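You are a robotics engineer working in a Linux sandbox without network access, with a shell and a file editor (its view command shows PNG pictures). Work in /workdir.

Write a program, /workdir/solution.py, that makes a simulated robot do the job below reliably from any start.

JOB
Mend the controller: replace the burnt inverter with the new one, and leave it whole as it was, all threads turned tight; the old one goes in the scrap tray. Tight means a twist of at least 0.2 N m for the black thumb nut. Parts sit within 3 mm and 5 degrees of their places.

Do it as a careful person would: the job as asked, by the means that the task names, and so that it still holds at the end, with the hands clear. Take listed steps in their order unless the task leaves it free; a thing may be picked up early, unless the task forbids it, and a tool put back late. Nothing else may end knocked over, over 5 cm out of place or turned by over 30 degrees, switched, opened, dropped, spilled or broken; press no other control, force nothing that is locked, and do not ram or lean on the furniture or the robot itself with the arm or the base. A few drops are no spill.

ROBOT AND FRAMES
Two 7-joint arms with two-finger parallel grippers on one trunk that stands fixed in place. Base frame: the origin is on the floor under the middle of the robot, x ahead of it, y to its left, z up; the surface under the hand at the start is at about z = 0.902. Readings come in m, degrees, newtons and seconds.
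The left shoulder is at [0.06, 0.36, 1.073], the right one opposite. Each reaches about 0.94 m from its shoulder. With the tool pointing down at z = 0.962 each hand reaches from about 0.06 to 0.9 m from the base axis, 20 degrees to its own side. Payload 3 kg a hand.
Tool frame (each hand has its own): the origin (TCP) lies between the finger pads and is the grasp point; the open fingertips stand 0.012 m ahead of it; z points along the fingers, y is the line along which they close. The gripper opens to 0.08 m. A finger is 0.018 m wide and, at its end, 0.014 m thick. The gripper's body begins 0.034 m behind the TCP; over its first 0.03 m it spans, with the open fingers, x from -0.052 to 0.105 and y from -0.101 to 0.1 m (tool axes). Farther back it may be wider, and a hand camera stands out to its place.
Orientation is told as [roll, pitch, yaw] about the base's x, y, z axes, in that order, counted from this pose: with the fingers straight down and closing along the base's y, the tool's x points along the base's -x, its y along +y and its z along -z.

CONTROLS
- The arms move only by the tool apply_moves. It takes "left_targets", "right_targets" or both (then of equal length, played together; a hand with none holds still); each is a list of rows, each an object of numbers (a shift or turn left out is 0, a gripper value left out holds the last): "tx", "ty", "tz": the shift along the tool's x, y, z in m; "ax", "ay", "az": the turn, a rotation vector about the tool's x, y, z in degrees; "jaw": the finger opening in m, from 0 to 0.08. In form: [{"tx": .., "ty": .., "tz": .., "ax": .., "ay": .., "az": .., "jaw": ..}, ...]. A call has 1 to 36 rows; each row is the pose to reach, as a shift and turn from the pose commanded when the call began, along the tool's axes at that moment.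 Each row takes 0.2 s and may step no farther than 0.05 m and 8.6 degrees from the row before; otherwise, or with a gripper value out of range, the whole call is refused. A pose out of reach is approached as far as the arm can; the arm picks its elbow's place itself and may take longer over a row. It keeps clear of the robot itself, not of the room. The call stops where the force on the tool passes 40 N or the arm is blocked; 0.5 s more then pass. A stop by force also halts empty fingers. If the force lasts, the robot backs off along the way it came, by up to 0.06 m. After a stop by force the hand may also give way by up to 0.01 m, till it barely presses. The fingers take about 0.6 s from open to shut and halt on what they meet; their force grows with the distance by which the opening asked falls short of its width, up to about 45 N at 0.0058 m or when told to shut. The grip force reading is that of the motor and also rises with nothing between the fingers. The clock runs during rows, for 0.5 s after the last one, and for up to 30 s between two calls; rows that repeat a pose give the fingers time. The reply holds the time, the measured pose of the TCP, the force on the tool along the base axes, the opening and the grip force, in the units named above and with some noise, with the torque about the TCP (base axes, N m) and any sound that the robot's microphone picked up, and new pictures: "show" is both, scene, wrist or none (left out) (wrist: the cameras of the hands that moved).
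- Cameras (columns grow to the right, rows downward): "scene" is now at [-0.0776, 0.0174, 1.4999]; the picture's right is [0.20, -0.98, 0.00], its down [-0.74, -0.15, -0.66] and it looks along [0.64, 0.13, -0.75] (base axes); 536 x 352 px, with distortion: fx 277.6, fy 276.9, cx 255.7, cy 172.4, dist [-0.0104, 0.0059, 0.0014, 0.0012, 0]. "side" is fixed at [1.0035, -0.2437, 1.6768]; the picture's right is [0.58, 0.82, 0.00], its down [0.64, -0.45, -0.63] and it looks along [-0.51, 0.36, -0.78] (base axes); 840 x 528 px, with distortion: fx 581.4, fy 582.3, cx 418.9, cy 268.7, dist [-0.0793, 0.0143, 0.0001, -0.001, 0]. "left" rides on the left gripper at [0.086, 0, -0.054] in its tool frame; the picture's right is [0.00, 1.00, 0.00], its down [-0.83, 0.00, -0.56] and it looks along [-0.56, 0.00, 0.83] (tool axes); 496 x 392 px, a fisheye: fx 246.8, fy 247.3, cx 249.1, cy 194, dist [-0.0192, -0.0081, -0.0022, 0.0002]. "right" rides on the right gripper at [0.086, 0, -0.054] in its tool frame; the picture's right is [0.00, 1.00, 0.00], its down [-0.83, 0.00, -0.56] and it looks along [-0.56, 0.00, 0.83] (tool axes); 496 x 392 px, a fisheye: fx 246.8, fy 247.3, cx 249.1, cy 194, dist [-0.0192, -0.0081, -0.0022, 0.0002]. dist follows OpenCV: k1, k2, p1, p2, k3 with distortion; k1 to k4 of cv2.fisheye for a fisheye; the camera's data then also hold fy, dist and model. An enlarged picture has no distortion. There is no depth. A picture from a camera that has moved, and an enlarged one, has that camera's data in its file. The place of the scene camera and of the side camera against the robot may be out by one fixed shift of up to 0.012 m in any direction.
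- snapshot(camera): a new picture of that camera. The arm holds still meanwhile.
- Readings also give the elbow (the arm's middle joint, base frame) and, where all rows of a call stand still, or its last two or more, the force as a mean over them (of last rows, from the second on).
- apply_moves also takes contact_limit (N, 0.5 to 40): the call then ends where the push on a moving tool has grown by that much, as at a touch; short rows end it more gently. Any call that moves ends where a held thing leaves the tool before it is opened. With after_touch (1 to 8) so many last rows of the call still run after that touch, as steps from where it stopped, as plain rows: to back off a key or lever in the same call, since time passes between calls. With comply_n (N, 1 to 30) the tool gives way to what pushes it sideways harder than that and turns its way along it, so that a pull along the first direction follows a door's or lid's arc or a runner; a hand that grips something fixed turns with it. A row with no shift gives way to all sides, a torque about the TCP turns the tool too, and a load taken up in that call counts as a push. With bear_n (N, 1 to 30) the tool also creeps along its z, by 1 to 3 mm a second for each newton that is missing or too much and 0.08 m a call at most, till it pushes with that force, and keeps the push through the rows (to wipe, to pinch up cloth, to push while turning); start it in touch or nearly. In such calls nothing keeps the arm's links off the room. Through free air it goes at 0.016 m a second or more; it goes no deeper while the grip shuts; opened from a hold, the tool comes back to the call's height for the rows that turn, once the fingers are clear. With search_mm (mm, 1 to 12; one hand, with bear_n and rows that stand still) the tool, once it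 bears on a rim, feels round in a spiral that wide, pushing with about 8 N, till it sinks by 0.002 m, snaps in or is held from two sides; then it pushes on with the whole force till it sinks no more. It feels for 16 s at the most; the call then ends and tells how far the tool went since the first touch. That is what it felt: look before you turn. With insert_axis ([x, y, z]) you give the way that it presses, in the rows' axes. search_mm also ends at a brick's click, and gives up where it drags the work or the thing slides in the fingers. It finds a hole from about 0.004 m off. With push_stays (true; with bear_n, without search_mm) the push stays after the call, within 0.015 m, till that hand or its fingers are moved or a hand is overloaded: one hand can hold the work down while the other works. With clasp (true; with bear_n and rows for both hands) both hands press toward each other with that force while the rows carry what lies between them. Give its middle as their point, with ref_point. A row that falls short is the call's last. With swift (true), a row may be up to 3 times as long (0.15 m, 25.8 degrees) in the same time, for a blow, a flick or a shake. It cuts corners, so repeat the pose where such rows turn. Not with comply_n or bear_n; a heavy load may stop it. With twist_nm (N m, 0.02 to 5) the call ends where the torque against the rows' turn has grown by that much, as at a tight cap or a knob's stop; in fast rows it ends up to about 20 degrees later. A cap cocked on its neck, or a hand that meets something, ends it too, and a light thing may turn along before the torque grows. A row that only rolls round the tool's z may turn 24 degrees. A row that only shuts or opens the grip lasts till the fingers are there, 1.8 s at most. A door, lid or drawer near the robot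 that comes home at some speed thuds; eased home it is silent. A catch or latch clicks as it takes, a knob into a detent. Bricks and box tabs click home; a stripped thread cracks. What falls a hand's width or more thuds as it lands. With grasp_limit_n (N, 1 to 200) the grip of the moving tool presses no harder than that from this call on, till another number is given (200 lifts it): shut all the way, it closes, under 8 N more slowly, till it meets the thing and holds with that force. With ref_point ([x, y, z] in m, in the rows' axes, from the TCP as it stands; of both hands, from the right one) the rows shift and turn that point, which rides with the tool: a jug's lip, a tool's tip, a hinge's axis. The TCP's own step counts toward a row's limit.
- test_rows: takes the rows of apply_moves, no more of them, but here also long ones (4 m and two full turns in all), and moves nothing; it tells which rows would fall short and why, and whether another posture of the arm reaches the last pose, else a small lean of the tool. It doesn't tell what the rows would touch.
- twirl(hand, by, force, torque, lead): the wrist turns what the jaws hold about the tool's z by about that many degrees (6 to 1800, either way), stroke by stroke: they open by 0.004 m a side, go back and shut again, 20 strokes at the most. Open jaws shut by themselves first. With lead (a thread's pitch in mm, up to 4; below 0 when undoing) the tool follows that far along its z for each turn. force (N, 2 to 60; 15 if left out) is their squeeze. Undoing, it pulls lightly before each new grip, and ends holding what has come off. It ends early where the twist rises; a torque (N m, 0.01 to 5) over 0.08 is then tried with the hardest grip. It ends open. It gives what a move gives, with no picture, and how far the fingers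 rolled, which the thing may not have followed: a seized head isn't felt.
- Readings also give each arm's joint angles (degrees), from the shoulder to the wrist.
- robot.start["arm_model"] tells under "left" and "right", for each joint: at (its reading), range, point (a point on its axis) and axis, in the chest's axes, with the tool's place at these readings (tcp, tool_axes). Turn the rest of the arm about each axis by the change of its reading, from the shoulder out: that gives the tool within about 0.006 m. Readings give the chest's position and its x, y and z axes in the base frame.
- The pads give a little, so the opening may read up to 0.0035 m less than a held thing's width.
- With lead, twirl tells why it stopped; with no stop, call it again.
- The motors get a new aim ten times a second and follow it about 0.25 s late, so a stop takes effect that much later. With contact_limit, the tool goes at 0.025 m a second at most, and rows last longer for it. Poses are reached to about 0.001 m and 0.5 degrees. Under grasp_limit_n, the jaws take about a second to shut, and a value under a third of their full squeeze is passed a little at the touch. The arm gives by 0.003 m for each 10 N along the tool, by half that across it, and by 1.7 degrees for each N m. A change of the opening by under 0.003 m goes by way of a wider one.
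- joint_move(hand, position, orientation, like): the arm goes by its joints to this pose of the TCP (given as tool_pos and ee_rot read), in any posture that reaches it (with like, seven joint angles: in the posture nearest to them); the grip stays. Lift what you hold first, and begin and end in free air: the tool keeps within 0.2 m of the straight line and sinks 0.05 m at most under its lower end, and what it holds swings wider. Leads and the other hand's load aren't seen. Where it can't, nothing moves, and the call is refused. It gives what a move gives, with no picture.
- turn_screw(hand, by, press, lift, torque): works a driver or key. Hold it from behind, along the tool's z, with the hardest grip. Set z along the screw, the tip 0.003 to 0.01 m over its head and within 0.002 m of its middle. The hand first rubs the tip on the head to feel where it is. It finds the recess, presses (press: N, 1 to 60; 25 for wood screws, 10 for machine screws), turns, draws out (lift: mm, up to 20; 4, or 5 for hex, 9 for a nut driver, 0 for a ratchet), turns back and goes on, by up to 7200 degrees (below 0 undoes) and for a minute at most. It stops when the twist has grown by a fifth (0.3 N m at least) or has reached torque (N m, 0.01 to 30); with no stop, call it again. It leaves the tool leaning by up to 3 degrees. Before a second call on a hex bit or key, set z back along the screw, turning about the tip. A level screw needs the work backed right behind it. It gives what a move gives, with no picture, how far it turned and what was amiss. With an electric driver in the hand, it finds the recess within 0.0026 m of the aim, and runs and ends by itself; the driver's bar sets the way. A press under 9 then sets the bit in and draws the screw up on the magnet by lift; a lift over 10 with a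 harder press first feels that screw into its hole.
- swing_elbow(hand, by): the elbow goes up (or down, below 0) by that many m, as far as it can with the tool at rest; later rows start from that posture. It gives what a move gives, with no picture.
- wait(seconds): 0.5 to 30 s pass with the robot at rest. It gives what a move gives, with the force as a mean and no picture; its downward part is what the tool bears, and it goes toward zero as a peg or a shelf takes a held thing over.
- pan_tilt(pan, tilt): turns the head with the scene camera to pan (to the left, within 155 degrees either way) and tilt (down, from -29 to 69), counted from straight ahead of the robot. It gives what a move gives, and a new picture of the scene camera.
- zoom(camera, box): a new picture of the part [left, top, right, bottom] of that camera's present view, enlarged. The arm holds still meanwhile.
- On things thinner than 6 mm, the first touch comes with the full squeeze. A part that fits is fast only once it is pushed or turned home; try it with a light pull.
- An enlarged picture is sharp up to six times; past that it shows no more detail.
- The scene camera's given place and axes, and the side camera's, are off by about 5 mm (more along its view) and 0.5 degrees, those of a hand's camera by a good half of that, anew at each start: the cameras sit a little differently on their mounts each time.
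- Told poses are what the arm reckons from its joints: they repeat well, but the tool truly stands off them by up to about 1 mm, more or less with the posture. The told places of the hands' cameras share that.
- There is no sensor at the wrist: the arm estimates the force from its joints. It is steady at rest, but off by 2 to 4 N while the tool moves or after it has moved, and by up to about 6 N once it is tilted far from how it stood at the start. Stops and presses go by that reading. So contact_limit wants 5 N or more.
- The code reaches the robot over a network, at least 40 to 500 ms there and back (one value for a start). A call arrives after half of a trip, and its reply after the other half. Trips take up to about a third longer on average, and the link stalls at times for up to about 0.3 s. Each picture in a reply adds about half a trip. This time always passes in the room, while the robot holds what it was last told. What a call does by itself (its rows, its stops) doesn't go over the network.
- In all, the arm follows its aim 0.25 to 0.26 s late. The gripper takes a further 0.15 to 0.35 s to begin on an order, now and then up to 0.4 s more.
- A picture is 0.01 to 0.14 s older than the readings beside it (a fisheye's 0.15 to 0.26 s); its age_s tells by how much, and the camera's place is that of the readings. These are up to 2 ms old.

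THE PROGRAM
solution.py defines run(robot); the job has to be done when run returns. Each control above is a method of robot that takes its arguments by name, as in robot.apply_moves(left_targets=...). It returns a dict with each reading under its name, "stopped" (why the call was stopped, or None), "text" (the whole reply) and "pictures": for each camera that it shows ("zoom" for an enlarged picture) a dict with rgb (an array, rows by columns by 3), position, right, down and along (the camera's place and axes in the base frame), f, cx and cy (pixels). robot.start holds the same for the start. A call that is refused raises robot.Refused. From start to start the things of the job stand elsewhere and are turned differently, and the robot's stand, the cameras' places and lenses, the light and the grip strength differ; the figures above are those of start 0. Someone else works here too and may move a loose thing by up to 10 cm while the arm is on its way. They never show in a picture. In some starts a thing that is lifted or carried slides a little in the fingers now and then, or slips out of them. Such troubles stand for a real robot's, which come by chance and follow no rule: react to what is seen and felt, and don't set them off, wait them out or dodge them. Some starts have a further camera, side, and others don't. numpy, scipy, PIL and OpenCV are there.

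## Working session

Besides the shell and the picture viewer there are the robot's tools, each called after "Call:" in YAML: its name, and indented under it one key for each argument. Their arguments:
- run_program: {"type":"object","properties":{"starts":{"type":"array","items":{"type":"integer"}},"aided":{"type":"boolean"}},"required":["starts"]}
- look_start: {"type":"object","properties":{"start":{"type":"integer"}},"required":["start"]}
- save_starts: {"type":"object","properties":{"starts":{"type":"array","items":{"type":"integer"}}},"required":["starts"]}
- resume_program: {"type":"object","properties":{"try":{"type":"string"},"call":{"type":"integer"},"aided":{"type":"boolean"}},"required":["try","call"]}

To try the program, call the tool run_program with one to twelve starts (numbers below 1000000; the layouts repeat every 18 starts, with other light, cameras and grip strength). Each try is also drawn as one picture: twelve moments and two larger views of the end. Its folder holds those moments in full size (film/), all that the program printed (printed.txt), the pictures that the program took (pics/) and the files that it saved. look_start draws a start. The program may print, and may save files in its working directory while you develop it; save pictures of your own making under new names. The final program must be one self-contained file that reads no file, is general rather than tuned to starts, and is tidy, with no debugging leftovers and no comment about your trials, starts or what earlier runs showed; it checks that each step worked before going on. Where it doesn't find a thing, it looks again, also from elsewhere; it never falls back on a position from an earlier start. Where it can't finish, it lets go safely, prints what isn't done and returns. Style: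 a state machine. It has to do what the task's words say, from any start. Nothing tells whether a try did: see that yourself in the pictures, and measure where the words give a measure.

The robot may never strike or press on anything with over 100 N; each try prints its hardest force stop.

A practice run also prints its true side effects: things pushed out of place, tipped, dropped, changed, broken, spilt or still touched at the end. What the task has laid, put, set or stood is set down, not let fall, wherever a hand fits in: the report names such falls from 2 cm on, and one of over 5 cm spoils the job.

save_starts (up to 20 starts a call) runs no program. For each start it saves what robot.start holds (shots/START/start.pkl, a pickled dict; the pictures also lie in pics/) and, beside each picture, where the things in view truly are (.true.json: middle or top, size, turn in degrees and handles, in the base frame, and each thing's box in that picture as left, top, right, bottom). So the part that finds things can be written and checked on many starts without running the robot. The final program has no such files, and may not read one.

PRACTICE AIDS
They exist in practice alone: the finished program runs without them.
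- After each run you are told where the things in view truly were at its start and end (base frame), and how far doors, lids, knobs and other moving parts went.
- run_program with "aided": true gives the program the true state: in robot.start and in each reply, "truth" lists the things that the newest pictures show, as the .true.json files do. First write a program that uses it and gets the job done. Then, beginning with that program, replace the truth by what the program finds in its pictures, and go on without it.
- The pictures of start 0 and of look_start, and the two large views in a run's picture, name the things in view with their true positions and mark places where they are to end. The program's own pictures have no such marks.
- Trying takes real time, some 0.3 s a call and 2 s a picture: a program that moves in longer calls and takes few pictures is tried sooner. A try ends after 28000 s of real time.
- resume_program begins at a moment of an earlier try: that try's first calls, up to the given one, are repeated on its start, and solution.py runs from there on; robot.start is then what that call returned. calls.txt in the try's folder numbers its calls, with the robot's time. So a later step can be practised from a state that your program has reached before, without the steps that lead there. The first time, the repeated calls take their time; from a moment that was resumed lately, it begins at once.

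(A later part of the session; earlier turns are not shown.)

```bash
cd /workdir && cat src/f_job.py && cat build.sh
```

```text
# ---------------------------------------------------------------- the job

class State(enum.Enum):
    FIND = "find the things"
    DRAW_NEAR = "bring the controller within reach"
    NUTS_OFF = "take the nuts off"
    COVER_OFF = "take the cover off"
    PULL = "pull the burnt inverter"
    SCRAP = "put the burnt inverter in the scrap tray"
    PLUG = "plug the new inverter in"
    COVER_ON = "put the cover on"
    NUTS_ON = "do the nuts up tight"
    PUT_BACK = "leave the controller in its place"
    RECOVER = "clear the hands and look again"
    DONE = "done"


class Job(Worker):
    """The state machine. Each state does what is still to do of its step, and checks the outcome."""

    PITCH = 1.25 * MM
    STROKE = 240           # a multiple of the 30 degrees between a nut's corners, which the pads' grooves take
    THREAD = 9 * MM        # a nut that has risen this far is free
    NUT_OPENING, STUD_OPENING = 0.036, 0.028
    LIGHT_GRIP = 14        # lets a nut follow its thread between the pads
    TIGHT, TIGHT_ENOUGH = 0.45, 0.3        # N m; well over what is asked, as the reading is coarse
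    PLUG_PUSH = 24
    TRIES = 7

    def __init__(self, robot):
        self.base = Thing("controller", BASE)
        self.cover = Thing("cover", COVER, self.base, pose(UP * 51 * MM))
        self.nuts = [Thing("thumb nut", NUT, self.base, pose(np.array([end * STUD_X, 0, 85]) * MM))
                     for end in (1, -1)]
        self.burnt = Thing("burnt inverter", BURNT, self.base)
        self.sound = Thing("sound inverter", MODULE, self.base)
        self.spare = Thing("new inverter", MODULE, self.base)
        self.tray, self.holder = Thing("scrap tray", TRAY), Thing("spares holder", HOLDER)
        super().__init__(robot, [self.base, self.cover, *self.nuts, self.burnt, self.sound, self.spare,
                                 self.tray, self.holder])
        self.first_pose, self.drawn_by, self.scrapped = None, np.zeros(3), False
        self.machine = {State.FIND: (self.find_things, State.DRAW_NEAR),
                        State.DRAW_NEAR: (self.draw_near, State.NUTS_OFF),
                        State.NUTS_OFF: (self.remove_nuts, State.COVER_OFF),
                        State.COVER_OFF: (self.remove_cover, State.PULL),
                        State.PULL: (self.pull_burnt, State.SCRAP),
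                        State.SCRAP: (self.scrap_burnt, State.PLUG),
                        State.PLUG: (self.fit_spare, State.COVER_ON),
                        State.COVER_ON: (self.fit_cover, State.NUTS_ON),
                        State.NUTS_ON: (self.fit_nuts, State.PUT_BACK),
                        State.PUT_BACK: (self.put_back, State.DONE),
                        State.RECOVER: (self.recover, None)}

    def run(self):
        """Trouble in a step leads to RECOVER, and from there back to that step."""
        state = step = State.FIND
        troubles = collections.Counter()
        while state is not State.DONE and troubles[step] < self.TRIES:
            action, following = self.machine[state]
            try:
                action()
                state = step = following or step
            except (Trouble, ValueError, cv2.error) as trouble:      # the latter two: nothing usable in a picture
                print(f"{state.value}: {trouble}")
                troubles[step] += 1
                state = State.RECOVER
        with contextlib.suppress(Trouble):
            self.clear_hands()
        self.report(step)

    def report(self, step):
        undone = []
        while step is not State.DONE:
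            undone.append(step.value)
            _, step = self.machine[step]
        print("Not done: " + "; ".join(undone) if undone else "The controller is mended.")

    def clear_hands(self):
        for arm in sorted(self.arms, key=lambda arm: arm.load is not None):
            if arm.load:
                with contextlib.suppress(Trouble):
                    self.put_aside(arm)
            if arm.load:
                arm.move(shifted(arm.pose, UP * (Bench.HEIGHT - arm.pose[2, 3])), step=4 * MM, touch=6)
            if apart(arm.pose, arm.parking) > 0.01:
                arm.let_go()
                arm.park()

    def look_round(self):
        needed = [self.cover] + [self.base] * (not self.cover.seated)
        needed += [part for part in (self.spare, *self.nuts) if not part.seated]
        scrap = [self.tray] + [self.burnt] * (self.burnt.seat is not None and not self.burnt.seated)
        if self.scrapped:
            self.survey(needed, also=[self.tray, self.holder])
        else:
            self.survey(needed + scrap, also=[self.holder])

    def work_spots(self):
        """Where the hands will need room."""
        return [self.spare.at, *place(self.base.pose, [(0.1, 0, 0), (-0.1, 0, 0)])]

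    def lay_aside(self, thing):
        """Sees to it that a thing lies on the bench; the cover also has to be upright and clear of the controller."""
        high = thing.kind.bottom(thing.pose) > Bench.HEIGHT + 20 * MM
        near = not BASE.clears(self.base.pose, place(thing.pose, thing.kind.skin), 5 * MM)
        if high or (thing is self.cover and (near or not thing.upright)):
            self.relocate(thing, shun=self.work_spots())

    def is_home(self, thing, aside, above, turned):
        turn = min(angle_between(thing.pose @ flip, thing.home) for flip in (np.eye(4), HALF_TURN))
        return apart(thing.pose, thing.home) < aside and thing.at[2] - thing.home[2, 3] < above and turn < turned

    def in_socket(self, module):
        return self.is_home(module, 8 * MM, 10 * MM, 15)

    def sits_right(self, part):
        return self.is_home(part, 3 * MM, *((1.6 * MM, 2) if part is self.cover else (3 * MM, 5)))

    # the states

    def find_things(self):
        if not self.base.known:
            self.look_round()
        missing = [thing.name for thing in (self.base, self.spare, self.tray) if not thing.known]
        if missing:
            raise Trouble("not to be seen: " + ", ".join(missing))
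        self.first_pose = self.base.pose

    def draw_near(self):
        if not self.in_reach(self.base.pose, 6 * MM):
            goal = next((goal for goal in self.controller_places() if self.in_reach(goal, 12 * MM)), None)
            if goal is None:
                raise Trouble("the controller is out of reach")
            self.shift_controller(goal)

    def remove_nuts(self):
        shun = self.work_spots()
        if plan := self.plan_take(self.cover, self.arms, (), shun)[0]:       # the best spot is kept for the cover
            shun.extend(place(plan.goal, [(x, 0, 0) for x in both_ways(0, 0.055)]))
        for nut in self.nuts:
            if self.on_stud(nut):
                self.put_aside(self.unscrew(nut), shun)
        for nut in self.nuts:
            self.lay_aside(nut)

    def remove_cover(self):
        self.lay_aside(self.cover)

    def pull_burnt(self):
        if self.burnt.seat is None:
            self.tell_modules()
        if not self.in_socket(self.burnt):
            return
        self.burnt.seated = True
        plan = self.plan_pull(self.bench, self.burnt)
        if not plan:
            raise Trouble("the two hands find no room at the controller")
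        puller, grip, hold = plan
        helper = self.other(puller)
        puller.park()
        self.locate(helper, self.base, self.base.pose @ hold)
        self.reach_round(helper, self.base.pose @ hold, self.STUD_OPENING)
        unloaded = helper.force()
        helper.jaws(0)
        if not 3 * MM < helper.width < 11 * MM:
            raise Trouble("the fingers did not close on the stud")
        pressed = helper.press(22, unloaded)
        away = 0.07 * (unit(self.burnt.at - helper.pose[:3, 3]) + unit(puller.shoulder - self.burnt.at))
        puller.travel(shifted(self.burnt.pose @ grip.frame, away))
        self.locate(puller, self.base, self.burnt.pose @ grip.frame)
        self.grasp(puller, self.burnt, grip)
        puller.move(shifted(puller.pose, UP * 18 * MM), step=1.5 * MM)
        helper.ease_off(pressed)
        helper.jaws(self.STUD_OPENING)
        helper.move(helper.pose @ pose((0, 0, -0.06)))
        helper.park()

    def scrap_burnt(self):
        if not any(arm.load for arm in self.arms) and self.in_tray(self.burnt):
            self.scrapped = True
            return
        arm = next((arm for arm in self.arms if arm.load), None) or self.take(self.burnt, self.tray_places())[0]
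        if not self.plan_scrap(arm):
            self.put_aside(arm, self.work_spots())
            arm = self.take(self.burnt, self.tray_places())[0]
        self.locate(arm, self.tray, self.plan_scrap(arm, must=True).goal @ inverse(arm.load_pose))
        self.set_down(arm, self.plan_scrap(arm, must=True).goal)
        self.locate(arm, self.tray, arm.pose)
        self.locate(arm, self.burnt, arm.pose)
        self.scrapped = self.in_tray(self.burnt)
        if not self.scrapped:
            raise Trouble("the burnt inverter is not in the tray")

    def fit_spare(self):
        if self.in_socket(self.spare):
            arm, _ = self.take(self.spare, [self.spare.pose])
            arm.move(shifted(arm.pose, -UP * 18 * MM), step=1.5 * MM, touch=self.PLUG_PUSH)
        else:
            arm, _ = self.take(self.spare, [self.spare.home])
            self.plug_in(arm)
        arm.let_go()
        self.check_home(arm, self.spare)

    def fit_cover(self):
        if not self.sits_right(self.cover):
            arm, _ = self.take(self.cover, [self.cover.home])
            self.locate(arm, self.base, self.cover.home @ inverse(arm.load_pose))
            self.slip_on(arm, self.cover.home, above=25 * MM, within=7 * MM)
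            arm.let_go(jostle=True)
            self.check_home(arm, self.cover)
        self.cover.seated = True

    def fit_nuts(self):
        for nut in self.nuts:
            if not self.on_stud(nut):
                self.start_nut(nut)
            if not nut.seated:
                self.screw_down(nut)

    def put_back(self):
        if length(self.drawn_by) > 0.03 or angle_between(self.base.pose, self.first_pose) > 20:
            self.shift_controller(pose(self.base.at - self.drawn_by, turn_of(self.first_pose)))

    def recover(self):
        self.clear_hands()
        self.look_round()
        if self.first_pose is not None and apart(self.base.pose, shifted(self.first_pose, self.drawn_by)) > 0.02:
            self.draw_near()

    # the controller as a whole

    def in_reach(self, frame, margin):
        """Whether the arms could do their work with the controller there, or a little farther off."""
        base = Thing("controller", BASE)
        base.pose = shifted(frame, (margin, 0, 0))
        modules = [Thing("inverter", BURNT, base, seat) for seat in SOCKETS]
        studs = place(base.pose, np.array([(STUD_X, 0, 125), (-STUD_X, 0, 125)]) * MM)
        return (all(self.handiest(stud).stretch(tool_pose(stud, 0)) < Arm.STRETCH for stud in studs)
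                and all(self.plan_pull(Bench([base, *modules]), module) for module in modules))

    def controller_places(self):
        """Yields free places for the controller, the nearest first."""
        aboard = [self.base] + [thing for thing in self.bench.things if thing.seated]
        aboard += [nut for nut in self.nuts if nut.known and self.on_stud(nut)]
        obstacles = self.bench.obstacles(but=aboard)
        for span, way in itertools.product(np.arange(10, 101, 5) * MM, both_ways(*range(0, 181, 30))):
            goal = shifted(self.base.pose, -span * level((0, 0, 0), way)[:3, 0])
            on_bench = self.bench.look_up(self.bench.top, place(goal, 1.2 * BASE.corners)).all()
            if on_bench and BASE.clears(goal, obstacles, 8 * MM):
                yield goal

    def cover_places(self, shun):
        """Yields other places to which a hand can carry the loose cover, the best first."""
        planner = self.planner(self.cover)
        holds = [plan for plan in planner.holds(self.cover.pose) if not plan.grip.blind]
        for poses in self.bench.free_places(self.cover, COVER.rests[:1], self.arms, self.cover.at, shun, spacing=0.015):
            if plan := planner.carry(holds, poses):
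                yield plan.goal

    def ways_to_take(self, thing, other, frame):
        """The number of ways to take a thing if another were at a pose."""
        actual, other.pose = other.pose, frame
        holds = self.planner(thing).holds(thing.pose)
        other.pose = actual
        return len(holds)

    def make_room(self, thing):
        """Moves the loose cover or the controller, if that gives the hands more ways to take a thing."""
        def helps(other, frame):
            return self.ways_to_take(thing, other, frame) > ways

        ways = self.ways_to_take(thing, self.base, self.base.pose)
        if thing is not self.cover and not self.cover.seated and helps(self.cover, shifted(self.cover.pose, -UP)):
            for goal in self.cover_places([thing.at]):
                if helps(self.cover, goal):
                    self.relocate(self.cover, [goal])
                    return
        for goal in self.controller_places():
            short_of_it = shifted(goal, 8 * MM * unit(self.base.at - goal[:3, 3]))
            if helps(self.base, short_of_it) and helps(self.base, goal) and self.in_reach(goal, 6 * MM):
                self.shift_controller(goal)
                return
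        super().make_room(thing)

    def shift_controller(self, goal):
        """Eases the controller along the bench by its cover or, while it is open, by a stud."""
        handle, target = (self.cover, goal @ self.cover.seat) if self.cover.seated else (self.base, goal)
        plans = [Plan(arm.stretch(handle.pose @ grip.frame) + grip.cost / 50, arm, grip, target)
                 for arm, grip in itertools.product(self.arms, handle.kind.grips)
                 if grip.frame[2, 2] < -0.9 and abs(arm.roll(target @ grip.frame)) < 120
                 and arm.has_room(handle.pose @ grip.frame, handle.opening_for(grip), self.bench.obstacles())]
        if not plans:
            raise Trouble("no hand finds room at the controller")
        _, arm, grip, _ = min(plans, key=lambda plan: plan.cost)
        self.other(arm).park()
        self.locate(arm, handle, handle.pose @ grip.frame)
        self.reach_round(arm, handle.pose @ grip.frame, handle.opening_for(grip))
        arm.jaws(0)
        tool = target @ grip.frame
        tool[2, 3] = arm.pose[2, 3]
        arm.move(shifted(arm.pose, UP * 2 * MM), shifted(tool, UP * 2 * MM), tool, step=3 * MM)
        arm.let_go()
        self.drawn_by += goal[:3, 3] - self.base.at
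        for nut in self.nuts:
            if not nut.seated and nut.known and self.on_stud(nut):
                nut.pose = goal @ inverse(self.base.pose) @ nut.pose
        self.base.pose = goal
        self.locate(arm, handle, tool)

    def check_home(self, arm, part):
        """Measures a part and the controller in the same views."""
        part.pose = part.home
        views = self.close_views(arm, arm.pose, part.at, part.kind.radius + 30 * MM, [part, self.base])
        if self.refit(part, part.home, views, 3):
            for view in views:
                view.blockers.append((part.kind, part.pose))
            self.refit(self.base, self.base.pose, views, 2)
            if self.sits_right(part):
                part.seated = True
                return
        raise Trouble(f"the {part.name} does not sit in its place")

    def slip_on(self, arm, goal, above, within, push=6):
        """Lowers the load from just above its goal till it is nearly there, trying round about if need be."""
        arm.travel(goal @ inverse(arm.load_pose))
        if not arm.measure_load(arm.load.kind.likeness):
            raise Trouble(f"the {arm.load.name} is not seen in the fingers as it should be")
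        arm.travel(goal @ inverse(arm.load_pose))
        arm.lower(shifted(goal, UP * above) @ inverse(arm.load_pose))
        for offset in ((0, 0), *disc(3.2, sides=6)):
            arm.measure_load(0.4)       # down here a stud may be in the way
            tool = goal @ pose(np.append(offset, 0) * MM) @ inverse(arm.load_pose)
            arm.settle(shifted(tool, UP * above), 0.3 * MM)
            if arm.push_down(tool, within, push):
                return
            arm.move(shifted(tool, UP * above))
        raise Trouble(f"the {arm.load.name} does not go into its place")

    # the inverters

    def tell_modules(self):
        """Sees which inverter is the burnt one, and which way the sound one's label reads."""
        arm = self.handiest(self.base.at)
        self.other(arm).park()
        tools = [self.base.pose @ tool_pose(UP * 0.14, yaw, lean) for yaw in (90, -90) for lean in (0, 15, 30)]
        views = self.locate(arm, self.base, min(tools, key=arm.strain))
        scorch = [likeness(BURNT, self.base.pose @ seat, 1, views) for seat in SOCKETS]
        if abs(scorch[0] - scorch[1]) < 0.2:
            raise Trouble("it is not clear which inverter is burnt")
        self.burnt.seat, self.sound.seat = SOCKETS if scorch[0] > scorch[1] else SOCKETS[::-1]
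        self.spare.seat = self.burnt.seat
        self.burnt.seated = self.sound.seated = True
        self.lettering = label_patch(views[0], self.sound.pose)

    def plan_pull(self, bench, module):
        """The arm and grip for an inverter, and the other hand's hold on a stud, well apart; or None."""
        base = module.carrier.pose
        high_grips = [grip for grip in module.kind.grips if hand_shape(55).bottom(grip.frame) > -12 * MM]
        pulls = Planner(bench, module, itertools.product(self.arms, high_grips)).holds(module.pose)
        holds = [tool_pose(np.array([end * STUD_X, 0, STUD_TOP - 11]) * MM, yaw, lean)
                 for end in (1, -1) for yaw in range(0, 360, 15) for lean in (-50, -40, -30, 30, 40, 50)]
        options = []
        for helper in self.arms:
            easy = [(helper.strain(base @ hold), hold) for hold in holds]
            easy = [(strain, hold, helper.skeleton(base @ hold)) for strain, hold in easy if strain < np.inf]
            for pull in (pull for pull in pulls if pull.arm is not helper):
                tool = module.pose @ pull.grip.frame
                bones = np.vstack([pull.arm.skeleton(stop) for stop in (tool, pull.arm.raised(tool))])
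                gaps = [(distance.cdist(bones, others).min(), strain, hold) for strain, hold, others in easy]
                options += [(pull.cost + strain / 2 - 30 * gap, pull, hold)
                            for gap, strain, hold in gaps if gap > Arm.GAP]
        for _, pull, hold in sorted(options, key=lambda option: option[0]):
            beside = [(hand_shape(55), shifted(module.pose @ pull.grip.frame, UP * rise)) for rise in (0, 0.03, 0.06)]
            if self.other(pull.arm).has_room(base @ hold, self.STUD_OPENING, bench.obstacles(), beside):
                return pull.arm, pull.grip, hold
        return None

    def tray_places(self):
        floor = [place(self.tray.pose, np.array([x, 0, -13]) * MM) for x in (0, 20, -20)]
        return [BURNT.resting(BURNT.rests[0], spot, yaw) for spot in floor for yaw in range(0, 360, 30)]

    def plan_scrap(self, arm, must=False):
        holds = [Plan(0, arm, Grip(inverse(arm.load_pose), arm.width), arm.pose @ arm.load_pose)]
        plan = Planner(self.bench, self.burnt, []).carry(holds, self.tray_places())
        if must and not plan:
            raise Trouble("the scrap tray is out of reach")
        return plan

    def in_tray(self, thing):
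        return (abs(place(inverse(self.tray.pose), thing.at)) < np.array([58, 48, 18]) * MM).all()

    def plug_in(self, arm):
        socket = self.spare.home
        views = self.close_views(arm, socket @ inverse(arm.load_pose), socket[:3, 3] - UP * 12 * MM, 0.06, [self.base])
        if not self.refit(self.base, self.base.pose, views, 3):
            raise Trouble("the controller is not where it was")
        self.slip_on(arm, self.spare.home, above=14 * MM, within=4.5 * MM, push=self.PLUG_PUSH)

    # the thumb nuts

    def on_stud(self, nut):
        height = nut.at[2] - nut.home[2, 3]
        return apart(nut.pose, nut.home) < 10 * MM and -8 * MM < height < 12 * MM and nut.pose[2, 2] > 0.9

    def nut_tool(self, arm, nut, way):
        """The upright grasp on two corners of a nut from which a stroke in this way begins."""
        yaw = arm.middle_yaw(nut.at) - way * self.STROKE / 2
        height = max(0.0, nut.home[2, 3] - nut.at[2]) + 8 * MM
        return tool_pose(nut.at + UP * height, yaw + wrap(heading(nut.pose[:, 0]) - yaw, 30))

    def locate_nut(self, arm, nut, tool):
        """Measures the cover and a nut on its stud in the same views."""
        views = self.close_views(arm, tool, nut.at, 40 * MM, [self.base, self.cover, nut])
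        offset = inverse(self.cover.pose) @ nut.pose
        if not (self.refit(self.cover, self.cover.pose, views, 3)
                and self.refit(nut, self.cover.pose @ offset, views, 2) and self.on_stud(nut)):
            raise Trouble("the nut is not where it was")

    def reach_nut(self, nut, way):
        arm = self.handiest(nut.at)
        self.other(arm).park()
        nut.unseat()
        self.locate_nut(arm, nut, self.nut_tool(arm, nut, way))
        self.reach_round(arm, self.nut_tool(arm, nut, way), self.NUT_OPENING + 5 * MM)
        return arm

    def stroke(self, arm, back, turn, rise, grip):
        """Opens, rolls back, grips, and turns; angles count anticlockwise from above."""
        rows = [row(STILL, jaw=self.NUT_OPENING)] * bool(back)
        rows += [row((0, 0, 0, 0, 0, -yaw)) for yaw in rolls(0, back)]
        rows += [row((0, 0, 0, 0, 0, -back), jaw=0.0)]
        rows += [row((0, 0, -rise * (yaw - back) / turn, 0, 0, -yaw)) for yaw in rolls(back, back + turn)]
        arm.play(rows, grasp_limit_n=grip)
        if abs(arm.width - 24.5 * MM) > 3 * MM:
            raise Trouble("the fingers did not close on the nut")

    def grip_hard(self, arm):
        """Grips a nut hard and presses on it, so that the controller does not turn along."""
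        unloaded = arm.force()
        self.stroke(arm, 0, 0, 0, FULL_GRIP)
        return arm.press(18, unloaded)

    def unscrew(self, nut):
        """Ends with the nut in the hand, above its stud. One that is nearly off is tried before any stroke."""
        arm = self.reach_nut(nut, 1)
        lead, risen = self.PITCH * self.STROKE / 360, max(0.0, nut.at[2] - nut.home[2, 3])
        back, needed, top = 0, 0, arm.pose[2, 3] - risen + self.THREAD
        if risen < self.THREAD - 3.5 * MM:
            back, needed = 90, int((self.THREAD - max(0.0, risen - 1.5 * MM)) / lead) + 1
            pressed = self.grip_hard(arm)
            arm.play([row((0, 0, 0, 0, 0, -yaw)) for yaw in range(6, back + 1, 6)])
            arm.ease_off(pressed)
        for strokes in (needed, 1, 1, 2):
            for _ in range(strokes):
                self.stroke(arm, -back, self.STROKE, np.clip(top - arm.pose[2, 3], 0, lead), self.LIGHT_GRIP)
                back = self.STROKE
            if self.comes_free(arm, nut):
                arm.seize(nut, NUT.grips[0])
                arm.rise()
                return arm
        raise Trouble("the nut does not come off its stud")

    def cover_in_sight(self, arm, nut, spread=(3, 3, 0, 0, 0, 3)):
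        """Where the cover seems to be, from the hand that holds a nut; it may have turned about that."""
        blockers = self.bench.solids(but=[self.cover, self.base, nut]) + [(NUT, arm.pose @ inverse(NUT.grips[0].frame))]
        views = arm.zoom((nut.at + self.cover.at) / 2, 0.07, blockers)
        turned = [level(nut.at, yaw) @ shifted(self.cover.pose, -nut.at) for yaw in (-18, -12, -6, 6)]
        return best_fit(COVER, around(self.cover.pose, 7 * MM) + turned, views, spread)[0]

    def comes_free(self, arm, nut):
        """Lifts a nut a little while turning it on; if it is held back or the cover follows, lowers it again."""
        def seat_height():
            return (self.cover_in_sight(arm, nut, (3, 3, 4, 2, 2, 3)) @ inverse(self.cover.seat) @ nut.seat)[2, 3]

        arm.jaws(0)
        start, before = arm.pose, seat_height()
        arm.move(nudged(start, (0, 0, 8 * MM, 0, 0, 15)), step=MM, touch=8)
        if arm.pose[2, 3] > start[2, 3] + 5 * MM and seat_height() < before + 2.5 * MM:
            return True
        arm.move(start, step=2 * MM)
        arm.jaws(self.NUT_OPENING)
        arm.settle(start)
        return False

    def start_nut(self, nut):
        """Slips a nut over its stud's tip, down to the thread."""
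        arm, goal = self.take(nut, [nut.home @ level((0, 0, 0), yaw) for yaw in CORNERS])
        tip = shifted(nut.home, UP * 11 * MM)
        views = self.close_views(arm, shifted(goal, UP * 0.045) @ inverse(arm.load_pose), tip[:3, 3], 35 * MM,
                                 [self.base, self.cover])
        if not self.refit(self.cover, self.cover.pose, views, 2):
            raise Trouble("the controller is not where it was")
        tip, _ = fit_edges(STUD, tip, views, (0.6, 0.6, 0.4, 0, 0, 0))
        goal[:3, 3] = tip[:3, 3] - UP * 4 * MM
        self.slip_on(arm, goal, above=15 * MM, within=5 * MM, push=5)
        arm.let_go()

    def screw_down(self, nut):
        """Runs a nut down lightly to just over the cover, and then turns it tight."""
        arm = self.reach_nut(nut, -1)
        loose_turn = 360 * (nut.at[2] - nut.home[2, 3] - 0.9 * MM) / self.PITCH
        back = 0
        while loose_turn > 30:
            turn = min(self.STROKE, loose_turn)
            self.stroke(arm, back, -turn, -self.PITCH * turn / 360, self.LIGHT_GRIP)
            back, loose_turn = turn, loose_turn - turn
        tight = any(self.tighten(arm, nut, back) for back in (back, *[self.STROKE] * 3))
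        arm.let_go()
        nut.pose = nut.home
        self.locate_nut(arm, nut, arm.pose)
        if not tight or nut.at[2] - nut.home[2, 3] > 1.5 * MM:
            raise Trouble("the nut is not tight on the cover")
        nut.seated = True

    def tighten(self, arm, nut, back):
        """One stroke in small steps with the hardest grip; tells whether the nut twice felt tight in it.

        The lower twist has to do once the nut's corners wedge the pads apart, or the cover turns along.
        """
        arm.play([row(STILL, jaw=self.NUT_OPENING)] + [row((0, 0, 0, 0, 0, -yaw)) for yaw in rolls(0, back)])
        step = self.STROKE / 36
        untwisted = np.mean([arm.twist(roll) for roll in (-step, step) * 4])
        pressed = self.grip_hard(arm)
        cover, narrowest, twists, signs = self.cover_in_sight(arm, nut), arm.width, [0.0], 0
        while signs < 2 and len(twists) <= 36:
            twists.append(arm.twist(step, self.PITCH * step / 360) - untwisted)
            twist, narrowest = np.mean(twists[-2:]), min(narrowest, arm.width)
            if twist > self.TIGHT or twist > self.TIGHT_ENOUGH and (
                    arm.width > narrowest + 0.6 * MM or angle_between(cover, self.cover_in_sight(arm, nut)) > 2.5):
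                signs += 1
        arm.ease_off(pressed)
        return signs == 2


def run(robot):
    Job(robot).run()
#!/bin/bash
# build.sh [final] [extra files]
cd /workdir
if [ "$1" = final ]; then cat src/*.py > solution.py; else cat src/*.py devtail.py "$@" > solution.py; fi
python -c "import ast;ast.parse(open('solution.py').read())" && wc -l solution.py
```

```bash
cd /workdir && cat src/b2_parts.py src/c2_bench.py && grep -n "likeness" src/*.py && diff -r src_058 src
```

```text
# ---------------------------------------------------------------- the parts and the hand

# A part that rights itself may be let go askew of its resting pose.
# In a blind grip the part hides its seat from the camera, so it can only be set down on the bench.
Grip = collections.namedtuple("Grip", "frame width cost askew blind", defaults=(0.0, np.eye(4), False))
CORNERS, FLATS = range(0, 360, 30), range(15, 360, 30)      # of a thumb nut
UPRIGHT, UPSIDE_DOWN = [(0, 0, 0)], [(180, 0, 0)]
ON_SIDE = [(0, 90, 0), (0, -90, 0), (90, 0, 0), (-90, 0, 0)]
ON_RIM = [90 * level((0, 0, 0), yaw)[:3, 0] for yaw in FLATS[::3]]


def grips(width, aim, backs, leans, yaws=(0, 180), roll=0, asides=(0,), cost=0.0, askew=0, blind=False):
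    """Tool poses on a part that aim at a point of it from some way back and aside (mm)."""
    point = pose(np.multiply(aim, MM), (roll, 0, 0))
    return [Grip(point @ tool_pose((0, 0, 0), yaw, lean) @ pose((aside * MM, 0, -back * MM)), width * MM,
                 cost + abs(lean) / 60 + abs(back - backs[0]) / 5,
                 pose(turn=askew * level((0, 0, 0), yaw)[:3, 1]), blind)
            for back, lean, yaw, aside in itertools.product(backs, leans, yaws, asides)]


def both_ways(*angles):
    return sorted({way * angle for angle in angles for way in (1, -1)}, key=abs)


class Kind(Shape):
    """A kind of thing: its shape, its telling colour, the ways it can lie and be gripped.

    Its flip, if it has one, turns it over so that it still looks much the same.
    """

    def __init__(self, colour, prisms, lines=(), spacing=2, rests=UPRIGHT, holds=(), likeness=0.25, flip=None):
        super().__init__(prisms, lines, spacing)
        self.colour, self.grips, self.likeness, self.flip = colour, holds, likeness, flip
        self.rests = [pose(turn=turn) for turn in rests]
        self.radius = length(self.corners).max()

    def resting(self, rest, on, yaw):
        return level(on + UP * self.hang(rest), yaw) @ rest


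def module_kind(body, top):
    faces = [5.16 * fin + face for fin in np.arange(-2.5, 3) for face in (-0.77, 0.77)] + [-17.45, 17.45]
    lines = [np.array([(x, y, 3), (x, y, 18)]) * MM for x in (-8, 8) for y in faces]
    lines += [np.array([(x, -17, 19.3), (x, 17, 19.3)]) * MM for x in (-8, 8)] + drawn(oblong(13, 34), 21)
    return Kind(body, [Prism(oblong(6.3, 28.1), -19.9, -12.2, "brown"),
                       Prism(oblong(4, 26), -21, -19.9, edges=False),
                       Prism(oblong(15.8, 37.5), -12.2, 1.5, body),
                       Prism(oblong(16, 37.6), 1.5, 20.9, top)], lines,
                rests=UPRIGHT + ON_SIDE + UPSIDE_DOWN,
                holds=grips(38, (0, 0, 11), (8, 12), range(-130, 131, 10))
                + grips(38, (0, 0, 3), (12, 15), both_ways(30, 40, 50, 60))
                + grips(38, (0, 0, -2), (12, 15), both_ways(120, 135, 150, 180), cost=1)
                + grips(38, (0, 0, -4), (8, 12), both_ways(75, 90, 105), cost=4)
                + grips(16, (0, 0, 6), (14, 18), range(-135, 136, 15), yaws=(90, -90), cost=3)
                + grips(16, (0, 0, 6), (14, 18), both_ways(0, 15, 90), (90, -90), asides=(10, -10), cost=4)
                + grips(42, (0, 0, 0), (6, 8), both_ways(75, 90, 105), roll=90, asides=(9, -9), cost=12)
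                + [grip for back, lean in ((6, 90), (8, 75), (11, 60), (13.5, 45))
                   for grip in grips(42, (0, 0, 0), (back,), both_ways(lean, 180 - lean), roll=90, cost=10)])


def cover_grips(end):
    """Yields the grips that have the camera toward one end of the cover; those at its other end turn it over."""
    yaws = (90 + 90 * end,)
    yield from grips(58, (0, 0, 21), (0,), both_ways(0, 7, 14), yaws)
    for x, lean in itertools.product((0, 35, -35), (0, 12, -12, 25)):
        yield from grips(58, (end * x, 0, 21), (0, 3), (lean,), yaws, cost=5, blind=lean - x > 15)
    for width, roll in ((58, 0), (54, 90), (58, 180), (54, 270)):
        yield from grips(width, (-end * 40, 0, 0), (30,), (35, 45, 55, 90), yaws, roll, cost=8, blind=True)


STUD_X, STUD_TOP, SOCKET_X = 60, 96, 20
SOCKETS = [pose(np.array([end * SOCKET_X, 0, 47]) * MM) for end in (1, -1)]
MODULE, BURNT = module_kind("green", None), module_kind("brown", "brown")
NUT = Kind("black", [Prism(disc(26, sides=12), -3, 7, "black", smooth=True),
                     Prism(disc(16), -7, -3, "black", smooth=True)],
           drawn(disc(8.7), 7) + drawn(disc(8.7), -7), spacing=1.2,
           rests=UPRIGHT + ON_RIM + UPSIDE_DOWN, flip=pose(UP * 4 * MM, (180, 0, 0)),
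           holds=grips(25, (0, 0, 0), (8,), both_ways(0, 15, 30, 45), CORNERS)
           + grips(25, (0, 0, 2), (7,), both_ways(0, 25), FLATS, asides=(5, -5), cost=2)
           + grips(25, (0, 0, 2), (8,), (-40,), FLATS[::3], cost=2, askew=15)
           + grips(25, (0, 0, 2), (8,), (-90, 90, -65, 115), FLATS[::3], cost=1)
           + grips(25, (0, 0, 2), (10,), (-90, 90, -65, 115, -115, 65), FLATS[::3], asides=(7, -7), cost=3)
           + grips(25, (0, 0, 1.4), (11,), (155,), FLATS[::3], askew=-15)
           + grips(25, (0, 0, 4), (11,), (180,), CORNERS)
           + grips(25, (0, 0, 4), (11,), (180,), FLATS, asides=(5, -5), cost=2)
           + grips(25, (0, 0, -2), (6,), both_ways(135, 155), CORNERS, asides=(4, -4), cost=2)
           + grips(14, (0, 0, 0), (8,), range(-165, 180, 30), roll=90, cost=4))
COVER = Kind("blue", [Prism(oblong(154, 58), -27, 27, "blue")],
             [line for x in range(-28, 29, 7) for line in drawn(oblong(2.4, 36, x), 27.2)]
             + drawn(disc(11, STUD_X), 27) + drawn(disc(11, -STUD_X), 27) + drawn(oblong(148, 52), -27),
             spacing=4, rests=UPRIGHT + ON_SIDE + UPSIDE_DOWN, flip=pose(turn=(180, 0, 0)),
             holds=[*cover_grips(1), *cover_grips(-1)])
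STUD = Kind("black", [Prism(disc(6), -2, 0, edges=False)], drawn(disc(6, sides=32), 0))
BASE = Kind("green", [Prism(oblong(170, 84), 0, 24, edges=False), Prism(oblong(100, 48), 24, 25.6, "green")]
            + [prism for end in (1, -1) for prism in (
                Prism(oblong(16, 40, end * SOCKET_X), 25.6, 35),
                Prism(disc(10, end * 41), 25.6, 41, edges=False),
                Prism(disc(8, end * STUD_X), 24, STUD_TOP, edges=False))],
            drawn(oblong(170, 84), 24)
            + [line for end in (1, -1) for line in drawn(disc(6, end * STUD_X), STUD_TOP)
               + drawn(oblong(8.6, 30.6, end * SOCKET_X), 35)], spacing=3,
            holds=[grip for end in (1, -1) for grip in grips(8, (end * STUD_X, 0, 70), (0,), (0,), CORNERS)])
TRAY = Kind("red", [Prism(oblong(120, 100), -17, -13, "red", edges=False)]
            + [Prism(wall, -13, 18, "red", edges=False) for end in (1, -1)
               for wall in (oblong(5, 110, x=end * 62.5), oblong(130, 5, y=end * 52.5))],
            drawn(oblong(130, 110), 18), spacing=4, likeness=0.15)
HOLDER = Kind("black", [Prism(oblong(60, 70), -7, 7, "black")], spacing=3)
FOREARM = Shape([Prism(oblong(320, 110, -105), -55, 130, edges=False)])


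@functools.lru_cache(maxsize=None)
def hand_shape(opening):
    """The gripper with its camera, in tool axes, for an opening in whole millimetres."""
    blocks = [(oblong(38, 204), -50, -34), (oblong(56, 210), -108, -50), (oblong(28, 36, -41), -84, -46),
              (oblong(44, 44, 96), -90, -46), (oblong(70, 30, 60), -105, -75),
              (disc(92), -260, -108), (oblong(50, 56, 0, 68), -150, -108)]
    for side in (1, -1):
        blocks += [(oblong(20, thick, 0, side * (opening / 2 + out)), low, high)
                   for thick, out, low, high in ((13, 6.5, -7, 11), (13, 13, -15, -7), (18, 20, -34, -15))]
    return Shape([Prism(*block, edges=False) for block in blocks])


def finger_shape(opening):
    """The edges of both fingertips that face the hand's camera."""
    lines = np.array([[(10.5, 8.1, -6.2), (10.4, 8.1, 7.0)], [(10.6, 12.8, -6.0), (10.6, 12.7, 7.2)],
                      [(9.8, 1.0, 9.0), (9.8, 12.5, 9.0)], [(9.9, 6.7, -6.7), (-7.2, 6.6, -6.8)],
                      [(-6.3, 1.0, -6.4), (-6.3, 6.0, -6.5)]]) * MM + (0, opening / 2, 0)
    return Shape(hand_shape(0).prisms[:1], [*lines, *lines * (1, -1, 1)], spacing=1)


# ---------------------------------------------------------------- the bench

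PLAY = 13 * MM      # the fingers come and go this much wider than a thing ...
BERTH = 3 * MM      # ... and keep this far from others; both shrink for a thing that lies cramped


class Thing:
    """A thing lies loose or sits in a seat of its carrier. While held or lost, it has no known pose."""

    def __init__(self, name, kind, carrier=None, seat=None):
        self.name, self.kind, self.carrier, self.seat = name, kind, carrier, seat
        self.seated, self.loose_pose, self.last_poses, self.cramped = seat is not None, None, [], 0.0

    @property
    def known(self):
        return self.carrier.known if self.seated else self.loose_pose is not None

    @property
    def home(self):
        return self.carrier.pose @ self.seat

    @property
    def pose(self):
        if not self.known:
            raise Trouble(f"the {self.name} is not to be seen")
        return self.home if self.seated else self.loose_pose

    @pose.setter
    def pose(self, frame):
        if self.seated:
            self.carrier.pose = frame @ inverse(self.seat)
        else:
            self.loose_pose = frame

    def forget(self):
        self.cramped = 0.0
        if self.known:
            self.last_poses = [self.pose]
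            (self.carrier if self.seated else self).loose_pose = None

    @property
    def at(self):
        return self.pose[:3, 3]

    @property
    def upright(self):
        return self.pose[2, 2] > 0.7

    @property
    def rests(self):
        return self.kind.rests[:1] if self.seated else self.kind.rests

    def resting(self, rest, on, yaw):
        return level(on, yaw) @ self.seat if self.seated else self.kind.resting(rest, on, yaw)

    def opening_for(self, grip):
        return min(0.08, grip.width + PLAY * max(0.4, 1 - self.cramped))

    def unseat(self):
        self.loose_pose, self.seated = self.pose, False


class Bench:
    """What is known of the bench: where the things are, where it is bare, and other clutter."""

    HEIGHT = 0.902
    CELL = 5 * MM

    def __init__(self, things):
        self.things = things
        x, y = np.mgrid[0.35:1.1:self.CELL, -0.6:0.6:self.CELL]
        self.grid = np.dstack([x, y, np.full_like(x, self.HEIGHT)])
        self.bare = self.top = np.zeros(x.shape, bool)
        self.clutter, self.failed_grasps = np.zeros((0, 3)), []

    def solids(self, but=()):
        return [(thing.kind, thing.pose) for thing in self.things if thing.known and thing not in but]

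    def free_air(self, solids=()):
        """Hands and loads travel above this: clear of the studs, and of a cover that stands on its end."""
        tops = [frame[2, 3] + kind.hang(frame) for kind, frame in solids or self.solids() if kind is COVER]
        return max([self.HEIGHT + STUD_TOP * MM, *tops]) + 14 * MM

    def look_up(self, layer, points):
        cells = np.rint((points - self.grid[0, 0])[..., :2] / self.CELL).astype(int)
        return layer[tuple(np.moveaxis(np.clip(cells, 0, np.subtract(layer.shape, 1)), -1, 0))]

    def behind(self, points, view):
        """The points of the bench's plane that a view has behind these."""
        return view.eye + (points - view.eye) * (view.eye[2] - self.HEIGHT) / (view.eye - points)[..., 2:]

    def mat_colour(self, view):
        """The commonest colour of the surface under a camera."""
        under = self.grid[length((self.grid - view.eye - view.frame[:3, 2] * 0.4)[..., :2]) < 0.2]
        colours = sample(view.rgb, view.project(under[view.shows(under, 5 * MM)]))
        tint = np.log(colours[:, 2] + 4) - np.log(colours[:, 0] + 4)
        low, high = np.percentile(tint, (45, 75))
        return np.median(colours[(tint >= low) & (tint <= high)], axis=0)

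    def chart(self, views):
        """Maps the bare mat. Clutter is what stands on the bench, before no mat, and is no known thing."""
        shown = [view.shows(self.grid, 4 * MM) for view in views]
        mats = [seen & (sample(cv2.erode(view.colours["mat"], np.ones((3, 3))), view.project(self.grid)) > 0.5)
                for view, seen in zip(views, shown)]
        patches, _ = ndimage.label(ndimage.binary_opening(np.any(mats, axis=0), iterations=2))
        top = np.zeros(patches.shape, np.uint8)
        if patches.any():
            largest = np.argwhere(patches == np.bincount(patches[patches > 0]).argmax())
            cv2.fillConvexPoly(top, cv2.convexHull(np.int32(largest[:, ::-1])), 1)
        self.top = top > 0
        self.bare = self.top & (ndimage.uniform_filter(np.float32(np.any(mats, axis=0)), 3) > 0.7)
        odd = []
        for view, seen, mat in zip(views, shown, mats):
            cells = seen & ~mat & ndimage.binary_erosion(self.top, iterations=3)
            for kind, frame in self.solids():
                cells[cells] = ~kind.hides(frame, view.eye, self.grid[cells], 10 * MM)
            odd.append(ndimage.binary_opening(cells, np.ones((2, 2))))
        points = np.array([self.grid + UP * rise for rise in np.arange(5, 90, 10) * MM])
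        behind = [self.behind(points, view) for view in views]
        empty, votes, sights = (np.sum([self.look_up(*pair) for pair in zip(layers, behind)], axis=0)
                                for layers in (mats, odd, shown))
        lumps, _ = ndimage.label(self.top & (empty == 0) & (votes > np.maximum(sights / 2, 1)), np.ones((3, 3, 3)))
        self.clutter = points[(lumps > 0) & np.isin(lumps, lumps[:2])]

    def relief(self, but=()):
        """The grid's points, raised onto the known things."""
        points = self.grid.copy()
        for kind, frame in self.solids(but):
            skin = place(frame, kind.skin)
            cells = self.look_up(np.arange(self.top.size).reshape(self.top.shape), skin)
            np.maximum.at(points.reshape(-1, 3)[:, 2], cells, skin[:, 2])
        return points

    def sightings(self, thing, views, count):
        """The likeliest points for a thing to lie on, judged by patches of its colour and size."""
        ground = self.relief(but=[thing])
        points = ground + thing.resting(np.eye(4), 0 * UP, 0)[:3, 3] * 0.7
        size = 0.45 * thing.kind.radius / self.CELL
        votes, sights = 0, 0
        for view in views:
            seen = view.shows(points, 4 * MM) & self.top
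            for kind, frame in self.solids(but=[thing]):
                seen[seen] = ~kind.hides(frame, view.eye, points[seen], 0)
            votes, sights = votes + seen * view.coloured(thing.kind.colour, points), sights + seen
        share = votes / np.maximum(sights, 2)
        merit = ndimage.gaussian_filter(share, size) - ndimage.gaussian_filter(share, 2.5 * size)
        peaks = (merit == ndimage.maximum_filter(merit, int(2 * size) + 3)) & (merit > 0.03) & self.top
        return ground[peaks][np.argsort(-merit[peaks])[:count]]

    def admits(self, thing, frame):
        """Whether a thing could be at a pose without being inside another."""
        core = place(frame, 0.7 * thing.kind.skin)
        return all(np.mean(kind.distance(other, core) < 0) < 0.25 for kind, other in self.solids(but=[thing]))

    def stands_out(self, kind, frame, views):
        """How well a thing's colour ends at its outline (0 to 1); on a part of something larger it does not."""
        spilt = [0.0] * 10
        for view in views:
            ring = self.behind(place(frame, 1.4 * kind.skin), view)
            ring = ring[view.shows(ring) & ~kind.hides(frame, view.eye, ring, 0.08 * kind.radius)]
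            if len(ring):
                spilt.extend(view.coloured(kind.colour, ring))
        return 1 - np.mean(spilt)

    def failures_near(self, tool):
        """How often a grasp like this one has failed; one with the hand half turned counts half."""
        return sum(weight for failed in self.failed_grasps for weight, like in ((1, failed), (0.5, failed @ HALF_TURN))
                   if apart(tool, like) < 20 * MM and angle_between(tool, like) < 20)

    def obstacles(self, but=()):
        return np.vstack([self.clutter, skins(self.solids(but))])

    def free_places(self, thing, rests, arms, near, shun=(), spacing=0.0):
        """Yields, spot by spot and the best first, the poses in which a thing could be set down."""
        free = self.bare & (self.relief(but=[thing])[..., 2] <= self.HEIGHT)
        room, inland = (ndimage.distance_transform_edt(np.pad(layer, 1))[1:-1, 1:-1] * self.CELL
                        for layer in (free, self.top))
        away = np.min([np.ones(room.shape)] + [length((self.grid - point)[..., :2]) for point in shun], axis=0)
        reach = np.min([length((self.grid - arm.shoulder)[..., :2]) for arm in arms], axis=0)
        wants = ((8, 0.055 - room), (4, 0.09 - inland), (5, 0.09 + thing.kind.radius - away), (5, reach - 0.66))
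        cost = length((self.grid - near)[..., :2]) + sum(weight * np.maximum(0, lack) for weight, lack in wants)
        usable = ((reach < 0.8) & (room > 12 * MM + abs(thing.kind.corners).max(axis=0).min()))[::2, ::2]
        turns = [thing.kind.resting(rest, 0 * UP, yaw) for rest in rests for yaw in range(0, 360, 30)]
        outlines = np.array([place(turn, thing.kind.skin[::3]) for turn in turns])
        offered = np.zeros((0, 3))
        for margin, berth in np.array([(22, 50), (12, 55), (12, 0)]) * MM:
            space = np.minimum(room, away - berth)
            for spot in self.grid[::2, ::2][usable][np.argsort(cost[::2, ::2][usable])]:
                gaps = self.look_up(space, outlines + spot).min(axis=1)
                if gaps.max() >= margin and (length(offered - spot) >= spacing).all():
                    offered = np.vstack([offered, spot])
                    yield [shifted(turn, spot) for turn, gap in zip(turns, gaps) if gap >= margin]


src/b2_parts.py:31:    def __init__(self, colour, prisms, lines=(), spacing=2, rests=UPRIGHT, holds=(), likeness=0.25, flip=None):
src/b2_parts.py:33:        self.colour, self.grips, self.likeness, self.flip = colour, holds, likeness, flip
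src/b2_parts.py:106:            drawn(oblong(130, 110), 18), spacing=4, likeness=0.15)
src/c1_see.py:3:DOUBTFUL, PLAIN = 0.28, 0.5      # degrees of likeness between a model and the pictures
src/c1_see.py:152:def likeness(kind, frame, match, views):
src/c1_see.py:169:    """The best pose that any of the guesses leads to, and its likeness."""
src/c1_see.py:172:        fits = [(frame, likeness(kind, frame, match, views)) for frame, match in fits]
src/d_arm.py:317:    def measure_load(self, least_likeness):
src/d_arm.py:332:        if alike >= least_likeness:
src/d_arm.py:334:        return alike >= least_likeness
src/e_work.py:148:        """The thing's best pose within some mm of a guess, and its likeness. A loose part may lean."""
src/e_work.py:167:        """Takes the thing's pose from the views and gives its likeness, or 0 if it is not near the guess."""
src/e_work.py:169:        if alike < thing.kind.likeness:
src/e_work.py:268:        arm.measure_load(arm.load.kind.likeness)
src/f_job.py:326:        if not arm.measure_load(arm.load.kind.likeness):
src/f_job.py:347:        scorch = [likeness(BURNT, self.base.pose @ seat, 1, views) for seat in SOCKETS]
diff -r src_058/b2_parts.py src/b2_parts.py
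52a53
>                 + grips(38, (0, 0, -4), (8, 12), both_ways(75, 90, 105), cost=4)
54a56
>                 + grips(42, (0, 0, 0), (6, 8), both_ways(75, 90, 105), roll=90, asides=(9, -9), cost=12)
82c84,86
<            + grips(25, (0, 0, 4), (11,), (180, 155, -155, 135, -135), CORNERS)
---
>            + grips(25, (0, 0, 4), (11,), (180,), CORNERS)
>            + grips(25, (0, 0, 4), (11,), (180,), FLATS, asides=(5, -5), cost=2)
>            + grips(25, (0, 0, -2), (6,), both_ways(135, 155), CORNERS, asides=(4, -4), cost=2)
diff -r src_058/c2_bench.py src/c2_bench.py
2a3,6
> PLAY = 13 * MM      # the fingers come and go this much wider than a thing ...
> BERTH = 3 * MM      # ... and keep this far from others; both shrink for a thing that lies cramped
> 
> 
8c12
<         self.seated, self.loose_pose, self.last_poses = seat is not None, None, []
---
>         self.seated, self.loose_pose, self.last_poses, self.cramped = seat is not None, None, [], 0.0
31a36
>         self.cramped = 0.0
49a55,57
> 
>     def opening_for(self, grip):
>         return min(0.08, grip.width + PLAY * max(0.4, 1 - self.cramped))
diff -r src_058/d_arm.py src/d_arm.py
4d3
< PLAY = 13 * MM      # the fingers come and go this much wider than the thing
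114c113
<     def has_room(self, tool, opening, obstacles, beside=()):
---
>     def has_room(self, tool, opening, obstacles, beside=(), berth=BERTH):
119,120c118,119
<         return (all(shape.bottom(frame) >= Bench.HEIGHT + gap / 3 and shape.clears(frame, obstacles, gap)
<                     for shape, frame, gap in ((hand, tool, 3 * MM), (FOREARM, forearm, 12 * MM)))
---
>         return (all(shape.bottom(frame) >= Bench.HEIGHT + over and shape.clears(frame, obstacles, gap)
>                     for shape, frame, over, gap in ((hand, tool, MM, berth), (FOREARM, forearm, 4 * MM, 12 * MM)))
diff -r src_058/e_work.py src/e_work.py
6,9d5
< def opening_for(grip):
<     return min(0.08, grip.width + PLAY)
< 
< 
31c27,28
<         return plan.arm.has_room(plan.goal @ plan.grip.frame, opening_for(plan.grip), self.obstacles)
---
>         return plan.arm.has_room(plan.goal @ plan.grip.frame, self.thing.opening_for(plan.grip), self.obstacles,
>                                  berth=BERTH * (1 - self.thing.cramped ** 2))
212c209
<         if abs(arm.width - opening) > 3 * MM:
---
>         if abs(arm.width - opening) > 1.5 * MM:
222c219
<             self.reach_round(arm, tool, opening_for(grip))
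---
>             self.reach_round(arm, tool, thing.opening_for(grip))
264c261,262
<         """The chart makes clutter taller than it is, so a hand that finds no room may feel its way lower."""
---
>         """A hand that finds no room may feel its way closer, and lower: the chart makes clutter too tall."""
>         thing.cramped = min(1.0, thing.cramped + 1 / 3)
diff -r src_058/f_job.py src/f_job.py
291c291
<                  and arm.has_room(handle.pose @ grip.frame, opening_for(grip), self.bench.obstacles())]
---
>                  and arm.has_room(handle.pose @ grip.frame, handle.opening_for(grip), self.bench.obstacles())]
297c297
<         self.reach_round(arm, handle.pose @ grip.frame, opening_for(grip))
---
>         self.reach_round(arm, handle.pose @ grip.frame, handle.opening_for(grip))
```

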